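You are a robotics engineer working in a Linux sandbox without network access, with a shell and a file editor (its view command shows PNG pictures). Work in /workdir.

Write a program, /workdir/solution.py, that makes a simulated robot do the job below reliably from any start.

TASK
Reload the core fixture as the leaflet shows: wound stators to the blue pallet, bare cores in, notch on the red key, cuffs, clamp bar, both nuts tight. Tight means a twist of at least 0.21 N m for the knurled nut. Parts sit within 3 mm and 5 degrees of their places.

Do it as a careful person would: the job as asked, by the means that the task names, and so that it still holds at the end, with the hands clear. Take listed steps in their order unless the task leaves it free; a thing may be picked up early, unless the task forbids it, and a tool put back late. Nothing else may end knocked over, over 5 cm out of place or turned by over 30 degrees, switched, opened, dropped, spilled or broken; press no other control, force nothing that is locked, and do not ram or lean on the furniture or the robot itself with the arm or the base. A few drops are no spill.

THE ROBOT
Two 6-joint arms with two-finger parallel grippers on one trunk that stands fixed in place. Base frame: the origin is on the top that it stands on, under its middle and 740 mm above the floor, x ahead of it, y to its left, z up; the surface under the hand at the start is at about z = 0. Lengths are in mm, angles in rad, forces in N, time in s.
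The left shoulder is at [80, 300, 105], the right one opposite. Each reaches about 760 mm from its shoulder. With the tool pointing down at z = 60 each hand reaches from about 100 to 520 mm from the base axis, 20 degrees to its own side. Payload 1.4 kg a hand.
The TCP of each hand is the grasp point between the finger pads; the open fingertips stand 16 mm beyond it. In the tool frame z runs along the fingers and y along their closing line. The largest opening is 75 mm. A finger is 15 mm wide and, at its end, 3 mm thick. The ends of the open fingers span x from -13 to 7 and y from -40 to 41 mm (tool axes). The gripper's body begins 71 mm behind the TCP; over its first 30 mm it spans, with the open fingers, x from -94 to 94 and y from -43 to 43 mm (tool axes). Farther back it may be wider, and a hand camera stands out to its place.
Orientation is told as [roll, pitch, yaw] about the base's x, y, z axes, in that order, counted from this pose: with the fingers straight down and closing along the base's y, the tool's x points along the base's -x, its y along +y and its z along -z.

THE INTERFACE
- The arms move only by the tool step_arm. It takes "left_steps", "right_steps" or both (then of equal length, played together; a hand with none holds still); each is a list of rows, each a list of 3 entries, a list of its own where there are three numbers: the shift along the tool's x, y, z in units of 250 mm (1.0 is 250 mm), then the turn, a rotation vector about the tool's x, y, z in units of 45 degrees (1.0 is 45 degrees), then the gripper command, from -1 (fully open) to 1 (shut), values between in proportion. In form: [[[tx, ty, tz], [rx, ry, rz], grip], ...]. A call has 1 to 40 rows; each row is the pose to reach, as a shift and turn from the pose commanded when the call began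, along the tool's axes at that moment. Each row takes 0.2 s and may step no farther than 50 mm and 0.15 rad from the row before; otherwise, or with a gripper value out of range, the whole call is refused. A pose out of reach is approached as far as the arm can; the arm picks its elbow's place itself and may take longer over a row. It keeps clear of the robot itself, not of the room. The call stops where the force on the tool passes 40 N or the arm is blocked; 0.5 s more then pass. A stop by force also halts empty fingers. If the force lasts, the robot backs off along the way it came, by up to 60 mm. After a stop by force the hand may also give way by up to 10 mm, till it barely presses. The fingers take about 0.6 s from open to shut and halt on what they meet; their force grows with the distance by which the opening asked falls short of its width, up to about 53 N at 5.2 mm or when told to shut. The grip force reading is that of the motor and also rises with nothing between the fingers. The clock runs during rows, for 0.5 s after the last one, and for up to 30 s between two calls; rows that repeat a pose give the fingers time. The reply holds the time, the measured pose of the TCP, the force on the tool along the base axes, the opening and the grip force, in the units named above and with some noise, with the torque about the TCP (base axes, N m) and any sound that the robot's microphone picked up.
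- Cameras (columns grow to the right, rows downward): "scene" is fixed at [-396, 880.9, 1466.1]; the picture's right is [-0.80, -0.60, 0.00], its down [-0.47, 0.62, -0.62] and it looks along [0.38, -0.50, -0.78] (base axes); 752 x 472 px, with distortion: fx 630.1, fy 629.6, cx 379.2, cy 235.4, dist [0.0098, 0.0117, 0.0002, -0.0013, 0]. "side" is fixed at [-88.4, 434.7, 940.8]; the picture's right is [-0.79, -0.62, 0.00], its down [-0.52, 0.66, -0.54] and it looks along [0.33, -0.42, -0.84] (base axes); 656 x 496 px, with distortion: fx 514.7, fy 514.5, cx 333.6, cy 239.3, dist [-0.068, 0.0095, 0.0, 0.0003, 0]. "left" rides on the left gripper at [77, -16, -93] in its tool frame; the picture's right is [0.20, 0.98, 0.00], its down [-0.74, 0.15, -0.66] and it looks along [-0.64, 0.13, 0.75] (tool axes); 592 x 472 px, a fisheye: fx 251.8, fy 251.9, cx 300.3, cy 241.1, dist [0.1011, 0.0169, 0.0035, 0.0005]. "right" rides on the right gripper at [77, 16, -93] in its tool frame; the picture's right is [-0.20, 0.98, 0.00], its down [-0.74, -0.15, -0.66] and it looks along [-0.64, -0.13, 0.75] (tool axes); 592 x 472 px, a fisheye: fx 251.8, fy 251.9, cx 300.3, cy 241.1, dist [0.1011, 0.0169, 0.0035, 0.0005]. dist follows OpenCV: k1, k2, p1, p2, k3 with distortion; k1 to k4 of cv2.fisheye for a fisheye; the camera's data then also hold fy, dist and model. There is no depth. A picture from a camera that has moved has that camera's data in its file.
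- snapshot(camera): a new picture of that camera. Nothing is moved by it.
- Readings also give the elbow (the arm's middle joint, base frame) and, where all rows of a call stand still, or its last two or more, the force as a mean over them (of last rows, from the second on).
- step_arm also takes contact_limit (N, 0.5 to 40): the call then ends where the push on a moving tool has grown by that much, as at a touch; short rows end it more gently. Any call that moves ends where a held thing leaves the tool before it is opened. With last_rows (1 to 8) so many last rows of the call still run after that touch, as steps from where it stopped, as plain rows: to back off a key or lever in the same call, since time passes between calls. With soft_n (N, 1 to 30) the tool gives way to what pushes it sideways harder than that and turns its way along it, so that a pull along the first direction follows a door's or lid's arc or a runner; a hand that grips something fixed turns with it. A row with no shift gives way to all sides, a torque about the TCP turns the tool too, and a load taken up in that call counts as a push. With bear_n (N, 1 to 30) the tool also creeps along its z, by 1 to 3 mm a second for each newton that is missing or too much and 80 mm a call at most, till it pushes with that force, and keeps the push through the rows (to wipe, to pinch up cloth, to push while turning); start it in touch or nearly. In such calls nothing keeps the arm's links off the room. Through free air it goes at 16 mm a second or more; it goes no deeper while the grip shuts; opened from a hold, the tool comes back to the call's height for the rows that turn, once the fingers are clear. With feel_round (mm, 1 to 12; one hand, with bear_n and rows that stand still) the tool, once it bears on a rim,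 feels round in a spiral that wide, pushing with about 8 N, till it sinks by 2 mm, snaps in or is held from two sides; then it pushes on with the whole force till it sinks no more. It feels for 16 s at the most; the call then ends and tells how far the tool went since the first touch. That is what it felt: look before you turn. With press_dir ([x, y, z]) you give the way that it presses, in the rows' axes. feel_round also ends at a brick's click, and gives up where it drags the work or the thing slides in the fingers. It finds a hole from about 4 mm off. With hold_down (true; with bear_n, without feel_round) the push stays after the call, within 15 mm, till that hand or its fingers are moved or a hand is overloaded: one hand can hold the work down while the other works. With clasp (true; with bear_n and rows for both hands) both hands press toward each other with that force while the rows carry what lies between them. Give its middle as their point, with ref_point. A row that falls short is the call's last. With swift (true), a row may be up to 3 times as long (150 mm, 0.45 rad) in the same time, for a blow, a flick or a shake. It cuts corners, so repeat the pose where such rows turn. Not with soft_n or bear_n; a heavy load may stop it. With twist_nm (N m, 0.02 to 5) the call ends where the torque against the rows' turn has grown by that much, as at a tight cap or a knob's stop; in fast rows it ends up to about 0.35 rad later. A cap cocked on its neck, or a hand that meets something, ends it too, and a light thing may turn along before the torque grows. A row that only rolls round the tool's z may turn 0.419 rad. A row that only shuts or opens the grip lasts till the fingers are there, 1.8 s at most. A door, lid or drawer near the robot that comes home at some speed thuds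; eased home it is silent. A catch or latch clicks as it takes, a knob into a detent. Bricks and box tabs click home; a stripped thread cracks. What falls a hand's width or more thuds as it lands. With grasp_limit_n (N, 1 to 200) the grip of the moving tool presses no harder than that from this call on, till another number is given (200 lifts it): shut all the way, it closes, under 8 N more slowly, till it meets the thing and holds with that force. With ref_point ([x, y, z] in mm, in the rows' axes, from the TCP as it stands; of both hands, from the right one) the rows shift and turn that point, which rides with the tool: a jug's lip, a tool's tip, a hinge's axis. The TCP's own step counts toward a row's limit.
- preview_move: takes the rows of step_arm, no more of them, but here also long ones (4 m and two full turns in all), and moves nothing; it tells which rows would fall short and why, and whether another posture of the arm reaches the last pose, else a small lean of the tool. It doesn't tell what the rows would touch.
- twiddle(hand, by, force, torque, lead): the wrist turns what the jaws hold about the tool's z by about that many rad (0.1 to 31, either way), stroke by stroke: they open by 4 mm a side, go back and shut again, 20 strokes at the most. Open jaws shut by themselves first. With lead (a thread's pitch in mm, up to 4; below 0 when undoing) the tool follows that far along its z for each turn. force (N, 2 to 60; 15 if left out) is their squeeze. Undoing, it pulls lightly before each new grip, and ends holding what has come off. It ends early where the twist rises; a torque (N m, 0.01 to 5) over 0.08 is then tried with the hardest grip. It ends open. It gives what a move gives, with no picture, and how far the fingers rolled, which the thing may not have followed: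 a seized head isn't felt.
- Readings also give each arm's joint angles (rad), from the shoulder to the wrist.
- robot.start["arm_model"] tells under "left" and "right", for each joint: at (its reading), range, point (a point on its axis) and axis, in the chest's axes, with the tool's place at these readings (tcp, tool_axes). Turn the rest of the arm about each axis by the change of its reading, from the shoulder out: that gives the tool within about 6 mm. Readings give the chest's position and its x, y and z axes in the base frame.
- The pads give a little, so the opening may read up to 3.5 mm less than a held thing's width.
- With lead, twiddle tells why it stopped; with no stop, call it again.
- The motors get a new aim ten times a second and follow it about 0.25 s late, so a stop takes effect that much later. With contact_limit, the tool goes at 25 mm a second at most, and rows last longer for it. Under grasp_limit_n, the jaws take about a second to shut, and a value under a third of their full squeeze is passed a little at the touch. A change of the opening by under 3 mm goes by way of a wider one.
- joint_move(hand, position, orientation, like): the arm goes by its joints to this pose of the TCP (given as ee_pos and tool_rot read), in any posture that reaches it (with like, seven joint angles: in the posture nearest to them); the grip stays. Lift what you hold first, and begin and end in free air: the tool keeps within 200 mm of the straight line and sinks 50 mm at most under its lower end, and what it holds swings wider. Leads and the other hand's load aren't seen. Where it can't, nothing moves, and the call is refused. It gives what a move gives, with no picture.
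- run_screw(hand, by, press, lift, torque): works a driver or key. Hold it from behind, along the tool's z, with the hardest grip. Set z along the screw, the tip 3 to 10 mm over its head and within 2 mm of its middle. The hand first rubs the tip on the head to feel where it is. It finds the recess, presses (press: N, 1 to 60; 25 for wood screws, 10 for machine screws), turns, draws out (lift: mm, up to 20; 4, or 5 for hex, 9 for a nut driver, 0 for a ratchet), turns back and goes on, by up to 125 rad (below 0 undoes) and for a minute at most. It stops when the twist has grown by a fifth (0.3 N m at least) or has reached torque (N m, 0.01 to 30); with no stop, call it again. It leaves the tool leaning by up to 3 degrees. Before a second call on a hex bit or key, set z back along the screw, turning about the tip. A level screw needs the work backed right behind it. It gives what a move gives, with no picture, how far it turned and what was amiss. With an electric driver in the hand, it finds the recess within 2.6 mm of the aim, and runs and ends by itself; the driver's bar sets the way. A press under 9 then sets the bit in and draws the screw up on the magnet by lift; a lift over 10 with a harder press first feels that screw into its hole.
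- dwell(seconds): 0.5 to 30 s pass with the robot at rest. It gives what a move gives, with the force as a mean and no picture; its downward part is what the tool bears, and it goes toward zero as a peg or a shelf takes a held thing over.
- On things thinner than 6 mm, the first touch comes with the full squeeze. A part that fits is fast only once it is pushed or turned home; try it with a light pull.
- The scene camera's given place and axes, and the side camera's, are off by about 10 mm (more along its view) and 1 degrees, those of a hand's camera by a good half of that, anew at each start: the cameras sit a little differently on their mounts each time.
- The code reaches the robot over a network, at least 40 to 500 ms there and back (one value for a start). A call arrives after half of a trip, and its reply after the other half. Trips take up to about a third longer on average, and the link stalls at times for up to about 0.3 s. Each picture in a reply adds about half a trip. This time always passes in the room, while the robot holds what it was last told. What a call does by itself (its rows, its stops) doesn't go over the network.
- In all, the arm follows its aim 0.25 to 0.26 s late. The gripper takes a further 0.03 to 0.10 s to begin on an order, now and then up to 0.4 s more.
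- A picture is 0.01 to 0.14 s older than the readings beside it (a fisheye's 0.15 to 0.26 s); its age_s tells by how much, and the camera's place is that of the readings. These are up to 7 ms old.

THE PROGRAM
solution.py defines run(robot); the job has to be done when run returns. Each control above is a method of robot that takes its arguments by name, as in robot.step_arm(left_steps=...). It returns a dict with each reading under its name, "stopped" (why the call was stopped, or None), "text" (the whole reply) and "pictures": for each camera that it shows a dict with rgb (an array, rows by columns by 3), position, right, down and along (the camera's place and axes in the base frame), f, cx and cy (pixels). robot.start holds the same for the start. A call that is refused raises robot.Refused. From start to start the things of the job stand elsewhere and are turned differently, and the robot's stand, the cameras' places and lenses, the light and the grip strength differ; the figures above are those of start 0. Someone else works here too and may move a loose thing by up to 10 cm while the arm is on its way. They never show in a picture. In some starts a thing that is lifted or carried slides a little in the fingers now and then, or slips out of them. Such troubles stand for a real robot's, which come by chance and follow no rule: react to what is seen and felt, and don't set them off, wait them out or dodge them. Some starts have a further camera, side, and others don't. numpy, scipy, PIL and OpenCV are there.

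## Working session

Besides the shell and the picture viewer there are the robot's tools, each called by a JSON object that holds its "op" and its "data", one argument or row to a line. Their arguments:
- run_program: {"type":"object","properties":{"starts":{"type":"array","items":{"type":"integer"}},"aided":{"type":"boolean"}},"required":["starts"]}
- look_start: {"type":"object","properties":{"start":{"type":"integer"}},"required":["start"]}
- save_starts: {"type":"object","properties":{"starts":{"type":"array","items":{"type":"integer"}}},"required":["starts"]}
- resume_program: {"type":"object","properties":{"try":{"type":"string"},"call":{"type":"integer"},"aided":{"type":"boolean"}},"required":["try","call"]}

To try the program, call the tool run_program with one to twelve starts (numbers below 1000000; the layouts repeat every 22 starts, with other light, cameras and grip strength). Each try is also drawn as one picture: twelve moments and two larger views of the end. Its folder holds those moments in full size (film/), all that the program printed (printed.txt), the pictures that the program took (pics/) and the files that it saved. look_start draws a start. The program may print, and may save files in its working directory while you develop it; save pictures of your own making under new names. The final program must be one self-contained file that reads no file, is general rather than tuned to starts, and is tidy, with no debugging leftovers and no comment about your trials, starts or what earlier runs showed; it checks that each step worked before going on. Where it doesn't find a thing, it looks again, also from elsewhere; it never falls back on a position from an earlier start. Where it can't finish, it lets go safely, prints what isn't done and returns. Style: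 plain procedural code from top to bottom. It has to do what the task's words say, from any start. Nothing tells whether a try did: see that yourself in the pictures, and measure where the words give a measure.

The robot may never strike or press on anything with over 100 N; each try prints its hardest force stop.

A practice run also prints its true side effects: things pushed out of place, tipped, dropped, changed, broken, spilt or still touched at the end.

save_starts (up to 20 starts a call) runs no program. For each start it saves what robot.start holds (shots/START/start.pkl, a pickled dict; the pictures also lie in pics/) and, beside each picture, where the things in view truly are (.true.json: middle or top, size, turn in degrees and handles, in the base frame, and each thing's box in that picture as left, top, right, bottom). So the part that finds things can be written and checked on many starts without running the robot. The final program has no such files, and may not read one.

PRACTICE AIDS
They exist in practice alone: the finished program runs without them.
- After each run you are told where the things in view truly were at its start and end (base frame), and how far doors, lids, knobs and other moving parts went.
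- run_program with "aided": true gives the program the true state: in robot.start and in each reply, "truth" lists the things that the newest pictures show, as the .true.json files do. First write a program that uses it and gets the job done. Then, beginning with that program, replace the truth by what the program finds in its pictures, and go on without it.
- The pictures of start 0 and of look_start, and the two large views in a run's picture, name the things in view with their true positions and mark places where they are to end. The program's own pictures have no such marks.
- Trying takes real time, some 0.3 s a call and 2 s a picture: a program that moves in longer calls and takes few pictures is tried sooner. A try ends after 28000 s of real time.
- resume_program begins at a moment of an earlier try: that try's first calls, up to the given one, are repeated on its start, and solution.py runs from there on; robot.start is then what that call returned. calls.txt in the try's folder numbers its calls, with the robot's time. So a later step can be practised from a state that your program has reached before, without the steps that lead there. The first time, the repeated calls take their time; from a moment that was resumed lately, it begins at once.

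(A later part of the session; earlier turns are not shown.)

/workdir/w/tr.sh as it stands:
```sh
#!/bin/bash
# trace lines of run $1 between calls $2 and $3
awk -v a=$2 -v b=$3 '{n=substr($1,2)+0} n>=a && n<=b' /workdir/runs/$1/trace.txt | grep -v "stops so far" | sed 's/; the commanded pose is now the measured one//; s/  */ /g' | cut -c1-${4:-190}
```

```bash
cd /workdir; cat src/e_parts.py
```

```text
# ---------------------------------------------------------------- finding the parts

WANTED = {"stator": 4, "core": 4, "cuff": 4, "bar": 1, "nut": 2}
CELL = 2.0
BENCH = np.dstack(np.meshgrid(np.arange(-30, 690, CELL), np.arange(-780, 780, CELL), [0.0], indexing="ij"))
ANGLES = np.radians(np.arange(0, 360, 2.5))


def outline(shape, spacing, side=0.12):
    """A round part's edges for an eye on its x side. The side is its radius over the eye's distance."""
    across_x, across_y = side, np.sqrt(1 - side**2)
    return np.vstack([circle(r, z, spacing=spacing) for r, z in shape["rings"]]
                     + [path([(r * across_x, sign * r * across_y, z) for z in ends], spacing)
                        for r, *ends in shape["walls"] for sign in (1, -1)])


def prepare_shapes():
    """For each round part: coloured patches, and how much of them and of its edges shows from each side."""
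    for shape in SHAPES.values():
        if "rings" not in shape:
            continue
        rows = [np.zeros((0, 6))]
        for _, _, z, _, _, half, outer, inner in shape["solids"][shape["painted"]]:
            width = (outer - inner) / 2
            for r, height, outward, upward in ((outer, z, 2 * half, 0), (inner, z, -2 * half, 0),
                                               *[(inner + k * width, z + sign * half, 0, sign * width)
                                                 for k in (0.5, 1.5) for sign in (1, -1)]):
                ring = circle(r, height, spacing=10)
                normal = outward * cross(ring[:, 3:], UP) + upward * UP
                rows.append(np.hstack([ring[:, :3], normal * 2 * np.pi * r / len(ring)]))
        shape["patches"], shape["probes"] = np.vstack(rows), outline(shape, 8)
        solids = placed_solids((np.zeros(3), np.eye(3)), shape["solids"])
        shape["patch_share"], shape["probe_share"] = [], []
        for angle in np.linspace(0, np.pi, 37):
            sight = np.array([np.sin(angle), 0, np.cos(angle)])
            shape["patch_share"].append(np.maximum(shape["patches"][:, 3:] @ sight, 0)
                                        * ~hidden(shape["patches"][:, :3], 220 * sight, solids))
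            shape["probe_share"].append(norm(cross(shape["probes"][:, 3:], sight))
                                        * ~hidden(shape["probes"][:, :3], 220 * sight, solids))


def facing(poses, eye):
    """Round parts turned about their axes till their x faces the eye, and the angle of sight's index."""
    axis, sight = poses[1][..., 2], unit(eye - poses[0] + 1e-3)
    lift = np.clip((axis * sight).sum(-1), -1, 1)
    x = unit(sight - lift[..., None] * axis)
    return (poses[0], np.stack([x, cross(axis, x), axis], -1)), np.rint(np.arccos(lift) * 36 / np.pi).astype(int)


def colour_share(kind, view, poses):
    """The areas of a round part that show its colour in a view, and that should."""
    shape = SHAPES[kind]
    turned, index = facing(poses, view["pose"][0])
    spots = pixels(view, carry(turned, shape["patches"][:, :3]))
    area = np.array(shape["patch_share"])[index] * sample(view["clear"], spots)
    return (area * sample(view[shape["colour"]], spots)).sum(-1) / 255, area.sum(-1)


def part_merit(kind, views, poses):
    """For many poses: how well a thing's edges and colour agree with the views."""
    shape, merit = SHAPES[kind], 0
    for view in views:
        if "rings" not in shape:
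            merit += edge_merit(view, poses, shape["probes"]).sum(1)
            continue
        turned, index = facing(poses, view["pose"][0])
        merit += (edge_merit(view, turned, shape["probes"]) * np.array(shape["probe_share"])[index]).sum(1)
        if shape["colour"]:
            coloured, whole = colour_share(kind, view, poses)
            merit += np.maximum(coloured - 0.4 * whole, 0.2 * (coloured - 0.4 * whole)) / 25
    return merit


def fit_part(kind, pose, views, solids=NO_SOLIDS, spread=(3, 3, 3, 0.08, 0.08, 0.08), start=None):
    """Fits a part that is thought to be at a pose to the views. Gives its pose and the share of its edges found."""
    shape, prior = SHAPES[kind], np.diag(1 / np.array(spread, float)**2)
    step = difference(start or pose, pose)
    for reach in (2.5, 2, 1.5, 1, 1):
        now, info, pull, seen, hits = nudge(pose, step), prior, -prior @ step, 0, 0
        cover = np.vstack([solids, solids_of(kind, now)])
        for view in views:
            eye = view["pose"][0]
            if "rings" in shape:
                side = shape["walls"][0][0] / max(norm(cross(eye - now[0], now[1][:, 2])), 40)
                points, tangents = placed_edges(facing(now, eye)[0], outline(shape, 2.0, side))
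            else:
                points, tangents = placed_edges(now, shape["edges"])
            shown = ~hidden(points, eye, cover)
            weight, push, count, good = match_edges(view, points[shown], tangents[shown], now[0], reach)
            info, pull, seen, hits = info + 0.3 * weight, pull + 0.3 * push, seen + count, hits + good
        step = step + np.linalg.solve(info, pull)
    return nudge(pose, step), hits / max(seen, 40)


def sight_of(view, centre, radius, solids):
    """How well a view shows a ball: the share of it in clear sight, less from afar."""
    points = centre + circle(radius, 0, spacing=99)[:, :3] * np.tile([[1], [0.4]], (6, 1))
    shown = (sample(view["clear"], pixels(view, points)) > 0) & ~hidden(points, view["pose"][0], solids)
    return shown.mean()**2 * min(1, 250 / norm(view["pose"][0] - centre))**2


def votes(views, colour, level):
    """A map of the bench: how much the views agree on a colour, or else on a core's twelve slots."""
    offsets = np.arange(-13, 14) * CELL
    ring = np.hypot(*np.meshgrid(offsets, offsets))
    slots = np.exp(12j * np.arctan2(*np.meshgrid(offsets, offsets))) * ramp(-abs(ring - 20.5), -4.5, -2.5)
    total, weights, points = 0, 0.02, (BENCH + level * UP).astype(np.float32)
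    for view in views:
        local = (points - view["pose"][0].astype(np.float32)) @ view["pose"][1].astype(np.float32)
        spots, distance = project(view, local), norm(local)
        weight = sample(view["clear"], spots) * (300 * (view["pose"][0][2] - level) / distance**2)**2
        if colour:
            value = sample(view[colour], spots) / 255
        else:
            grey = np.log(sample(view["rgb"][..., 1], spots) + 8)
            value = np.hypot(*[cv2.filter2D(grey, -1, part) for part in (slots.real, slots.imag)]) / 25
        total, weights = total + weight * value, weights + weight
    return (total / weights).astype(np.float32)


def peaks(values, count, gap, least):
    """The bench points with the highest values, at least a gap apart."""
    values, found = values.copy(), []
    while len(found) < count and values.max() > least:
        row, col = np.unravel_index(values.argmax(), values.shape)
        found.append(BENCH[row, col])
        cv2.circle(values, (int(col), int(row)), int(gap / CELL), 0, -1)
    return found


def scatter(centre, shifts, tilts, count):
    """Random poses round a point, tilted within a range of angles and turned any way."""
    random = np.random.default_rng(0)
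    rot = turn(2, random.uniform(0, 2 * np.pi, count)) @ turn(1, random.uniform(*tilts, count))
    return centre + random.normal(size=(count, 3)) * shifts, rot


def best_views(views, centre, radius, solids):
    sights = np.array([sight_of(view, centre + 10 * UP, radius, solids) for view in views])
    return [views[k] for k in np.argsort(-sights)[:4] if sights[k] > max(0.1, 0.25 * sights.max())]


def polar_levels(view, pose, radii, height):
    """Log colours on rings round a part's axis, at each 2.5 degrees, and whether they are in clear sight."""
    points = turn(2, ANGLES)[:, None, :, 0] * radii[:, None] + height * UP
    spots = pixels(view, carry(pose, points))
    return np.log(sample(view["rgb"], spots) + 8), sample(view["clear"], spots)


def shows_top(pose, view):
    """How squarely a view faces a part's top, from -1 to 1."""
    return unit(view["pose"][0] - pose[0]) @ pose[1][:, 2]


def upended(pose):
    return pose[0], pose[1] * [1, -1, -1]


def red_mark(pose, views):
    """The angle round a core's top at which its red tooth is, and how clearly that shows."""
    redness = 0 * ANGLES
    for view in views:
        levels, clear = polar_levels(view, pose, np.array([19.5, 21, 22.5, 24, 25]), 12.5)
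        red = (levels @ [1, -0.5, -0.5]).mean(1)
        redness += (shows_top(pose, view) > 0.2) * clear.min(1) * (red - np.median(red)) / len(views)
    near = (redness.argmax() + np.arange(-4, 5)) % len(ANGLES)
    weights = np.maximum(redness[near] - 0.3 * redness.max(), 0)
    return np.angle((weights * np.exp(1j * ANGLES[near])).sum()), redness.max()


def lead_marks(pose, view):
    """How clearly the arc of coloured leads shows on a stator's top."""
    levels, clear = polar_levels(view, pose, np.arange(14.5, 26, 0.5), 23.5)
    green = levels @ [-1, 2, -1]
    ridge = green[:, 5:-5] - np.maximum(green[:, :-10], green[:, 10:])
    return median_filter(ridge * clear[:, 5:-5], (25, 1), mode="wrap").max()


def slot_share(pose, view):
    """How much of the pattern round the end of a core that a view faces is that of twelve slots."""
    levels, clear = polar_levels(view, pose, np.arange(18.0, 24), np.copysign(12.5, shows_top(pose, view)))
    grey = levels[..., 1].mean(1)
    power = abs(np.fft.rfft((grey - gaussian_filter1d(grey, 6, mode="wrap")) * clear.min(1)))**2
    return power[12] / (power[4:40].sum() + 1e-9)


def quality(kind, pose, views, edges, least=0.0):
    """From 0 to 1: how well a fitted part agrees with the views.

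    Missing colour or slots lower it, and so does a fit that is seen only edge-on, but not under a least share.
    """
    if kind == "bar":
        return edges
    faced = [view for view in views if abs(shows_top(pose, view)) > 0.2]
    if kind == "core":
        tooth = ramp(red_mark(pose, views)[1], 0.04, 0.12) if least else 0
        return edges * max([least, tooth] + [ramp(slot_share(pose, view), 0.12, 0.4) for view in faced])
    coloured, whole = np.sum([colour_share(kind, view, pose) for view in views], 0)
    return edges * max(least, min(1, coloured / (0.65 * whole + 1e-9)) * (1 if faced else 0.6))


def headed(kind, pose, views, before):
    """A round part's pose turned about its axis: x at a core's red tooth if that shows, else as it was before."""
    if kind == "core" and (mark := red_mark(pose, views))[1] > 0.14:
        return pose[0], pose[1] @ turn(2, mark[0])
    return pose if kind == "bar" else (pose[0], pose[1] @ turn(2, heading_of(compose(invert(pose), before))))


def hull_points(kind):
    """Points on the outside of a part."""
    return np.vstack([circle(outer, z + sign * half, spacing=16) if outer else rectangle(x, y, z + sign * half, 16)
                      for _, _, z, x, y, half, outer, _ in SHAPES[kind]["solids"] for sign in (1, -1)])[:, :3]


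def lowest(kind, poses):
    """How high a part's lowest point is in one or many poses."""
    return poses[0][..., 2] + (poses[1][..., 2, :] @ hull_points(kind).T).min(-1)


def resting(kind, pose):
    """A pose moved up or down till the part just stands on the bench."""
    return pose[0] - lowest(kind, pose) * UP, pose[1]


def fit_resting(kind, centre, tilt, views, solids):
    """Fits a round part that rests on the bench at a tilt, where a point appears to be."""
    eye, random = views[0]["pose"][0], np.random.default_rng(0)
    height = resting(kind, (centre, turn(1, tilt)))[0][2] + 0.5
    centre = eye + (centre - eye) * (eye[2] - height) / (eye[2] - centre[2])
    count = int(200 + 600 * np.sin(tilt))
    poses = (centre + random.normal(size=(count, 3)) * [3, 3, 1],
             turn(2, random.uniform(0, 2 * np.pi, count)) @ turn(1, tilt))
    start, _ = evolve(lambda poses: part_merit(kind, views, poses), poses, np.diag([1.2, 1.2, 0.5, 0, 0, 0.12]), 4, 80)
    return fit_part(kind, (centre, start[1]), views, solids, (9, 9, 1.5, 0.004, 0.004, 0.1), start)


def unsupported(kind, pose, views, solids):
    """What to take off a pose's score for being sunk into something, or for floating if only one view shows it."""
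    gap = min(lowest(kind, pose), nearest(carry(pose, hull_points(kind)), solids).min())
    return 0.3 * max(ramp(-gap, 1.5, 10), ramp(gap, 3, 15) * (len(views) == 1))


def rested(kind, pose, score, views, solids, least, tilts):
    """A round part's pose and score, or those of a way to rest on the bench, within some tilts, that fits as well."""
    best = score - unsupported(kind, pose, views, solids), pose, score
    for tilt in SHAPES[kind]["tilts"] if lowest(kind, pose) < 9 else ():
        unsure = best[0] < 0.65 or tilt_of(best[1]) > 0.4
        if tilts[0] <= tilt <= tilts[1] and (unsure or abs(tilt - tilt_of(best[1])) < 0.4):
            found, edges = fit_resting(kind, pose[0], tilt, views, solids)
            fit = quality(kind, found, views, edges, least)
            merit = fit - unsupported(kind, found, views, solids) + (0.05 if tilt == 0 else 0)
            best = max(best, (merit, found, fit), key=lambda option: option[0])
    return best[1], max(score, best[2])


def search_part(kind, centre, views, solids, shifts=(4, 4, 5), tilts=None):
    """The pose of a round part near a point, and how well it fits. A range of tilts may be given."""
    shape = SHAPES[kind]
    views = best_views(views, centre, shape["solids"][0][6], solids)
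    if not views:
        return None, 0

    def merit(poses):
        return part_merit(kind, views, poses) + len(views) * np.minimum(lowest(kind, poses) + 2, 0)

    poses = scatter(centre, shifts, tilts or (0, 1.6 if kind == "stator" else 0.6), 1000)
    pose, _ = evolve(merit, poses, np.diag([2.5, 2.5, 3, 0.15, 0.15, 0.15]), 8, 200)
    pose, edges = fit_part(kind, pose, views, solids)
    pose, score = rested(kind, pose, quality(kind, pose, views, edges), views, solids, 0, tilts or (0, np.pi))
    return headed(kind, pose, views, pose), score


def track_part(kind, pose, views, solids, spread, least):
    """The pose of a part near where it is thought to be, and how well it fits."""
    spread = np.array(spread, float)

    def merit(poses):
        return part_merit(kind, views, poses) - 0.4 * ((difference(poses, pose) / spread)**2).sum(1)

    steps = np.random.default_rng(0).normal(size=(600, 6)) * spread
    start, _ = evolve(merit, nudge(pose, steps), np.diag(spread / 2), 6, 150)
    found, edges = fit_part(kind, pose, views, solids, spread, start)
    return headed(kind, found, views, pose), quality(kind, found, views, edges, least)


def search_flat(kind, centre, views, shifts, heading, lean=0.0):
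    """The pose of a flat-standing thing near a point, by its edges. The heading is a range of angles."""
    random = np.random.default_rng(0)
    poses = (centre + random.normal(size=(1500, 3)) * [*shifts, 0],
             turn(2, random.uniform(*heading, 1500)) @ turn(1, lean))
    return evolve(lambda poses: part_merit(kind, views, poses), poses, np.diag([3, 3, 0, 0, 0, 0.025]), 6, 150)


def blob(values):
    """The middle and the heading of the long axis of the biggest patch on a map of the bench."""
    _, labels, stats, _ = cv2.connectedComponentsWithStats((values > 0.5).astype(np.uint8))
    if len(stats) < 2 or stats[1:, 4].max() * CELL**2 < 3000:
        return None, 0
    points = BENCH[labels == 1 + stats[1:, 4].argmax()]
    axis = np.linalg.eigh(np.cov(points[:, :2].T))[1][:, 1]
    return points.mean(0), np.arctan2(axis[1], axis[0])


# ---------------------------------------------------------------- what is where

world = {}


def seat_pose(seat):
    kind, number = seat
    return compose(stand_pose(SHAPES[kind]["stand"]), (SHAPES[kind]["seats"][number], np.eye(3)))


def all_solids(without=None):
    """Everything that stands on the bench, but for one part and what is in a hand."""
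    parts = [part for part in world["parts"] if part is not without and not part["hand"]]
    return np.vstack([world["fixed"]] + [solids_of(name, stand_pose(name)) for name in belief["stands"]]
                     + [solids_of(part["kind"], part["pose"]) for part in parts])


def distances(points, solids, reach=1e9):
    """For sets of points: how near each set comes to each solid. Solids beyond the reach are left out."""
    points = points.astype(np.float32)
    flat = points.reshape(-1, 3)
    low, high = flat.min(0, initial=np.inf), flat.max(0, initial=-np.inf)
    for solid in solids.astype(np.float32):
        axes = solid[8:].reshape(3, 3)
        extent = abs(axes) @ (solid[3:6] + solid[6] * np.array([1, 1, 0])) + reach
        if (solid[:3] - extent < high).all() and (solid[:3] + extent > low).all():
            x, y, z = abs(axes.T @ (flat - solid[:3]).T) - solid[3:6, None]
            side = np.hypot(np.maximum(x, 0), np.maximum(y, 0)) + np.minimum(np.maximum(x, y), 0)
            side = np.maximum(side - solid[6], solid[7] - side) if solid[7] else side - solid[6]
            gap = np.hypot(np.maximum(side, 0), np.maximum(z, 0)) + np.minimum(np.maximum(side, z), 0)
            yield gap.reshape(points.shape[:-1])


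def nearest(points, solids, reach=150):
    least = np.full(points.shape[:-1], reach, np.float32)
    for gaps in distances(points, solids, reach):
        np.minimum(least, gaps, out=least)
    return least


def parts_of(kind):
    return [part for part in world["parts"] if part["kind"] == kind]


def likeliest(kind, fits, views, solids):
    """Of several poses with their scores the best one, the score being less where nothing bears the part."""
    return max([(pose, score - unsupported(kind, pose, views, solids) if pose else -1) for pose, score in fits],
               key=lambda fit: fit[1])


def doubt(pose):
    """How much better than usual a find has to fit: far from the fixture, or where one proved false."""
    aside = abs(pose[0][1] - stand_pose("fixture")[0][1])
    return 0.5 * ramp(aside, 520, 610) + 0.15 * sum(norm(pose[0] - ghost) < 20 for ghost in world["ghosts"])


def find_bar(views, solids, height):
    """The bar's pose if it lies level at a height, and how well it fits."""
    centre, heading = blob(votes(views, "brass", height + SHAPES["bar"]["level"]))
    if centre is None or not (views := best_views(views, centre + height * UP, 60, solids)):
        return None, 0
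    pose, _ = search_flat("bar", centre + height * UP, views, (12, 12), heading - np.pi / 2 + np.array([-0.08, 0.08]))
    return fit_part("bar", pose, views, solids, (3, 3, 1 + height / 10, 0.01, 0.01 + height / 800, 0.03))


def masked(view, kind, without=None):
    """A view in which the known parts of a kind's colour, but for one, count as not in clear sight."""
    clear = view["clear"].copy()
    for part in world["parts"]:
        if part is not without and SHAPES[part["kind"]]["colour"] == SHAPES[kind]["colour"]:
            corners = pixels(view, carry(part["pose"], 1.1 * hull_points(part["kind"])))
            cv2.fillConvexPoly(clear, cv2.convexHull(corners.astype(np.int32)), 0)
    return dict(view, clear=clear)


def perches(kind, centre, views, solids):
    """A point over the bench and, for a single view, those before it at which a part may lie on top of something."""
    ray = views[0]["pose"][0] - centre
    line = centre + np.arange(0, 80, 15)[:, None] * ray / ray[2]
    touching = nearest(line[:, None] + hull_points(kind) - 10 * UP, solids).min(1) < 0
    return line[:1 + (len(views) == 1) * (touching * np.arange(len(line))).max()]


def find_round_parts(kind, views, solids):
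    """For each place where a part may be: the poses that fit there, with their scores."""
    shape, radius = SHAPES[kind], SHAPES[kind]["solids"][0][6]
    values = votes([masked(view, kind) for view in views], shape["colour"], shape["level"])
    if shape["colour"]:
        values[values > 0.05] *= nearest(BENCH[values > 0.05] + 20 * UP, world["fixed"]) > 5
        values = cv2.GaussianBlur(values, (0, 0), 0.6 * radius / CELL)
    centres = [centre + (shape["rest"] + 4) * UP
               for centre in peaks(values, WANTED[kind] + 3, 1.6 * radius, 0.14 if shape["colour"] else 0.4)
               if all(norm((centre - part["pose"][0])[:2]) > 1.3 * radius for part in parts_of(kind))]
    return [[search_part(kind, point, views, solids) for point in perches(kind, centre, views, solids)]
            for centre in centres]


def find_slanted_cores(view, solids):
    """The same for cores that lean or stand on their rims, by the slots in the end that faces the view."""
    points, eye, view = BENCH + 28 * UP, view["pose"][0], masked(view, "core")
    free = (norm(points - eye) < 420) & (sample(view["clear"], pixels(view, points)) > 0) & (world["room"] > 4)
    free[free] = nearest(points[free], solids, 20) > 6
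    rots = np.vstack([turn(2, np.arange(count) * 2 * np.pi / count) @ turn(1, tilt)
                      for tilt, count in ((0.6, 8), (1.1, 14), (np.pi / 2, 24))])
    grey, ring = np.log(cv2.blur(view["rgb"][..., 1], (2, 2)) + np.float32(8)), circle(21, 12.5, spacing=2.2)[:, :3]
    shares, found = np.zeros((len(rots), *free.shape), np.float32), []
    for share, rot in zip(shares, rots):
        faced = free & (unit(eye - points) @ rot[:, 2] > 0.25)
        power = abs(np.fft.rfft(sample(grey, pixels(view, points[faced][:, None] + ring @ rot.T))))**2
        share[faced] = power[:, 12] / (power[:, 4:].sum(1) + 1)
    for point in peaks(shares.max(0), 2, 40, 0.24):
        row, col = np.rint((point - BENCH[0, 0])[:2] / CELL).astype(int)
        pose = point + 28 * UP, rots[shares[:, row, col].argmax()]
        found.append([track_part("core", pose, [view], solids, (4, 4, 4, 0.12, 0.12, 0.12), 0),
                      search_part("core", pose[0], [view], solids, (5, 5, 3), (0.4, 1.7))])
    return found


def discover(kind, views):
    """Adds the parts of a kind that the views show and that aren't known yet, the likeliest first. Yields each."""
    solids = all_solids()
    if kind == "bar":
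        found = [[find_bar(views, solids, height) for height in (0, 38, 72)]]
    else:
        found = find_round_parts(kind, views, solids)
    if kind == "core" and len(views) == 1:
        found += find_slanted_cores(views[0], solids)
    best = [likeliest(kind, fits, views, solids) for fits in found]
    best = [(pose, score - doubt(pose)) for pose, score in best if pose]
    for pose, score in sorted(best, key=lambda fit: -fit[1]):
        if score > 0.3 and len(parts_of(kind)) < WANTED[kind] and all(
                norm(pose[0] - part["pose"][0]) > 0.65 * SHAPES[kind]["width"] for part in parts_of(kind)):
            world["parts"].append(dict(kind=kind, pose=pose, score=score, seat=None, hand=None, misses=0, lays=0,
                                       faulty=False, odd=score < 0.4 or tilt_of(pose) > 0.7, inspected=False))
            yield world["parts"][-1]


def find_pallet(views):
    """Adds the blue pallet to the belief. False if it isn't found."""
    centre, _ = blob(votes(views, "blue", 8))
    if centre is None or not (views := best_views(views, centre, 50, NO_SOLIDS)):
        return False
    pose, _ = search_flat("pallet", centre, views, (4, 4), (-np.pi / 4, np.pi / 4))
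    index = STAND_INDEX["pallet"] + np.arange(3)
    belief["mean"][index] = *pose[0][:2], heading_of(pose)
    belief["cov"][index, index] = np.array([3, 3, 0.03])**2
    belief["stands"].append("pallet")
    return fit_part("pallet", pose, views)[1] > 0.35


def find_obstacle(kind, views, centre, lean, least):
    """The solids of the leaflet's board or of the tray, if its edges show with some least merit near a point."""
    if not (views := best_views(views, centre - [60, 0, 0], 110, NO_SOLIDS)):
        return NO_SOLIDS
    poses = [search_flat(kind, centre + [x, y, 0], views, (25, 45), (-0.2, 0.2), lean)
             for x in (-30, 30) for y in (-70, 70)]
    pose, merit = max(poses, key=lambda item: item[1])
    return solids_of(kind, pose) if merit > least else NO_SOLIDS


def map_clutter(views):
    """How far each point of the bench is from anything unknown that shows edges in every view."""
    least = np.full(BENCH.shape[:2], 1e4, np.float32)
    for view in views:
        spots = pixels(view, BENCH + 10 * UP)
        energy = sample(cv2.dilate(norm(view["flow"].astype(np.float32)), np.ones((5, 5))), spots)
        near = (sample(view["clear"], spots) > 0) & (norm(BENCH - view["pose"][0]) < 520)
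        least[near] = np.minimum(least, energy)[near]
    busy = least > 170
    busy[busy] = nearest(BENCH[busy] + 8 * UP, all_solids()) > 12
    world["room"] = cv2.distanceTransform((~busy).astype(np.uint8), cv2.DIST_L2, 5) * CELL


def room_at(points):
    return sample(world["room"], ((points - BENCH[0, 0]) / CELL)[..., 1::-1])


def map_bench(views):
    """Calibrates the arms and finds the stands, the obstacles and the parts."""
    if not calibrate(views):
        return False
    world.update(parts=[], ghosts=[], fixed=placed_solids((np.zeros(3), np.eye(3)), ROBOT_SOLIDS))
    for hand in HANDS:
        own = [view for view in views if view["hand"] == hand]
        world[hand] = np.median([np.median(chroma(view["rgb"])[view["clear"] > 0][::9], 0) for view in own], 0)
    for view in views:
        aim_view(view)
        add_colours(view, world[view["hand"]])
    if not find_pallet(views):
        return False
    belief["cov"] *= 2
    for view in views:
        localise(view)
    dots = [sum(sample(view["red"], pixels(view, carry(stand_pose("fixture"), NESTS + [x, 0, 38]))).sum()
                for view in views) for x in (32.5, -32.5)]
    belief["mean"][STAND_INDEX["fixture"] + 2] += np.pi * (dots[1] > dots[0])
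    for kind, offset, lean, least in (("leaflet", [280, 50, 5], 0.528, 12), ("tray", [55, 280, 0], 0, 50)):
        solids = find_obstacle(kind, views, stand_pose("fixture")[0] + offset, lean, least)
        world["fixed"] = np.vstack([world["fixed"], solids])
    for kind in WANTED:
        list(discover(kind, views))
    map_clutter(views)
    return True
```

```bash
cd /workdir; cat w/ed.py w/build.py w/sl.sh w/fin.py
```

```text
def sub(p,a,b,n=1):
    p='/workdir/src/'+p if '/' not in p else p
    s=open(p).read(); assert s.count(a)>=1,(p,a); open(p,'w').write(s.replace(a,b) if n==0 else s.replace(a,b,n))
def between(p,a,b,new):
    p='/workdir/src/'+p if '/' not in p else p
    s=open(p).read(); i=s.index(a); j=s.index(b,i) if b else len(s); open(p,'w').write(s[:i]+new+s[j:])
import glob,sys
src=''.join(open(f).read() for f in sorted(glob.glob('/workdir/src/[a-z]_*.py')))
open('/workdir/w/sol.py','w').write(src.rstrip()+'\n')
#!/bin/bash
# condensed trace of run $1 between calls $2 and $3
./tr.sh $1 $2 $3 400 | grep -vE "leads|discover \w+ \.\.\.|hold s|shut at|   turn|\] step_arm|joint_move" | sed 's/ d \[[^]]*\] r \[[^]]*\]//; s/ loc\[[^]]*\]//; s/find True/f/; s/\.[0-9]\([] ]\)/\1/g; s/\. / /g' | uniq | cut -c1-${4:-120}
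"""final truth check of logged runs"""
import sys,glob,os,re,numpy as np,wrap
for d in sorted(glob.glob('/workdir/runs/%s*'%sys.argv[1])):
    t=open(d+'/trace.txt').read(); p=open(d+'/printed.txt').read().strip()[-70:]
    print(os.path.basename(d),'slips',re.findall(r'=====SLIP (\w+)',t),'real',t.count('STOPPED step_arm stopped in row') and len(re.findall('STOPPED.*left the tool',t)),'force',len(re.findall('STOPPED.*force',t)),'pickfail',t.count('PICK FAILED'),'notseated',t.count('NOT SEATED'),'|',t.strip().split('\n')[-1][:32],'|',p)
```

```bash
cd /workdir/w; ls ../runs | tail -30; cat tr.sh; ./sl.sh 031_start376 70 135 150 | head -90
```

```text
028_start311
029_start354
029_start355
029_start356
029_start359
029_start360
029_start364
029_start365
029_start368
029_start369
029_start370
029_start371
029_start375
030_start371
031_start376
031_start377
031_start378
031_start379
031_start380
031_start381
031_start382
031_start383
031_start384
031_start385
032_start377
032_start381
032_start383
032_start385
033_start377
034_start381
#!/bin/bash
# trace lines of run $1 between calls $2 and $3
awk -v a=$2 -v b=$3 '{n=substr($1,2)+0} n>=a && n<=b' /workdir/runs/$1/trace.txt | grep -v "stops so far" | sed 's/; the commanded pose is now the measured one//; s/  */ /g' | cut -c1-${4:-190}
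[73] wobble True [-1 1 0] r[0 0 0] F [-3 0 -0] w55.1
[76] SEATED stator s0.73 [-1 1 1] [ 0 0 -0 ] T[ 319 -394 35] y-118 t0
[76] plan stator [236 -38 41] t5 y150 right c5 seat ('stator', 3) th0 
[78] f s0.53 t2 T[245 -38 43] y-90 t0
[78] plan stator [234 -39 42] t2 y150 right c-2 seat ('stator', 3) th0 
[80] f s0.62 t2 T[245 -38 43] y-90 t0
[80] plan stator [235 -39 42] t2 y150 right c-3 seat ('stator', 3) th0 
[83] width 55.1
[85] =====SLIP stator row 5
[86] STOPPED step_arm dev slip
[86] BRING FAILED
[88] SEARCH_NEAR
[91] discover stator [354 -69 22] t2 y-91 s0.51 T[364 -69 25] y-33 t180
[93] examine 1 [352 -71 24] t180 y-91 s0.58 T[364 -69 25] y-33 t180
[95] examine 2 [352 -71 25] t179 y-91 s0.47 T[364 -69 25] y-33 t180
[99] examine 3 [352 -71 26 ] t180 y-91 s0.52 T[364 -69 25] y-33 t180
[99] INSPECTED stator True
[99] plan stator [ 363 -213 25] t0 y-55 right c6 seat ('stator', 1) th0 
[102] f s0.62 t0 T[ 376 -212 25] y-118 t180
[102] plan stator [ 363 -212 24] t0 y-55 right c2 seat ('stator', 1) th0 
[105] width 55.4
[112] wobble True [-0 -0 1] r[0 0 0] F [-4 0 1] w55.4
[115] f s0.73 t1 T[ 319 -316 35] y17 t180
[115] NOT SEATED stator s0.74 [ 0 -0 2] [-0 0 0 ] T[ 319 -316 35] y17 t180
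[115] plan stator [ 305 -317 36] t1 y79 right c1 seat ('stator', 1) th0 
[118] examine 1 [ 305 -318 34] t178 y79 s0.70 T[ 319 -316 35] y17 t180
[120] examine 2 [ 305 -317 33] t176 y79 s0.71 T[ 319 -316 35] y17 t180
[122] examine 3 [ 305 -317 34] t176 y79 s0.62 T[ 319 -316 35] y17 t180
[122] INSPECTED stator True
[122] plan stator [ 305 -317 34] t176 y79 right c35 seat None th2 [ 270 -500 28] t86 y-39
[124] f s0.27 t176 T[ 319 -316 35] y17 t180
[124] plan stator [ 305 -317 34] t176 y79 right c30 seat None th2 [ 270 -500 28] t86 y-39
[127] width 55.4
[128] SET_DOWN
[129] =====SLIP stator row 5
[130] STOPPED step_arm dev slip
[130] BRING FAILED
[132] SEARCH_NEAR
```

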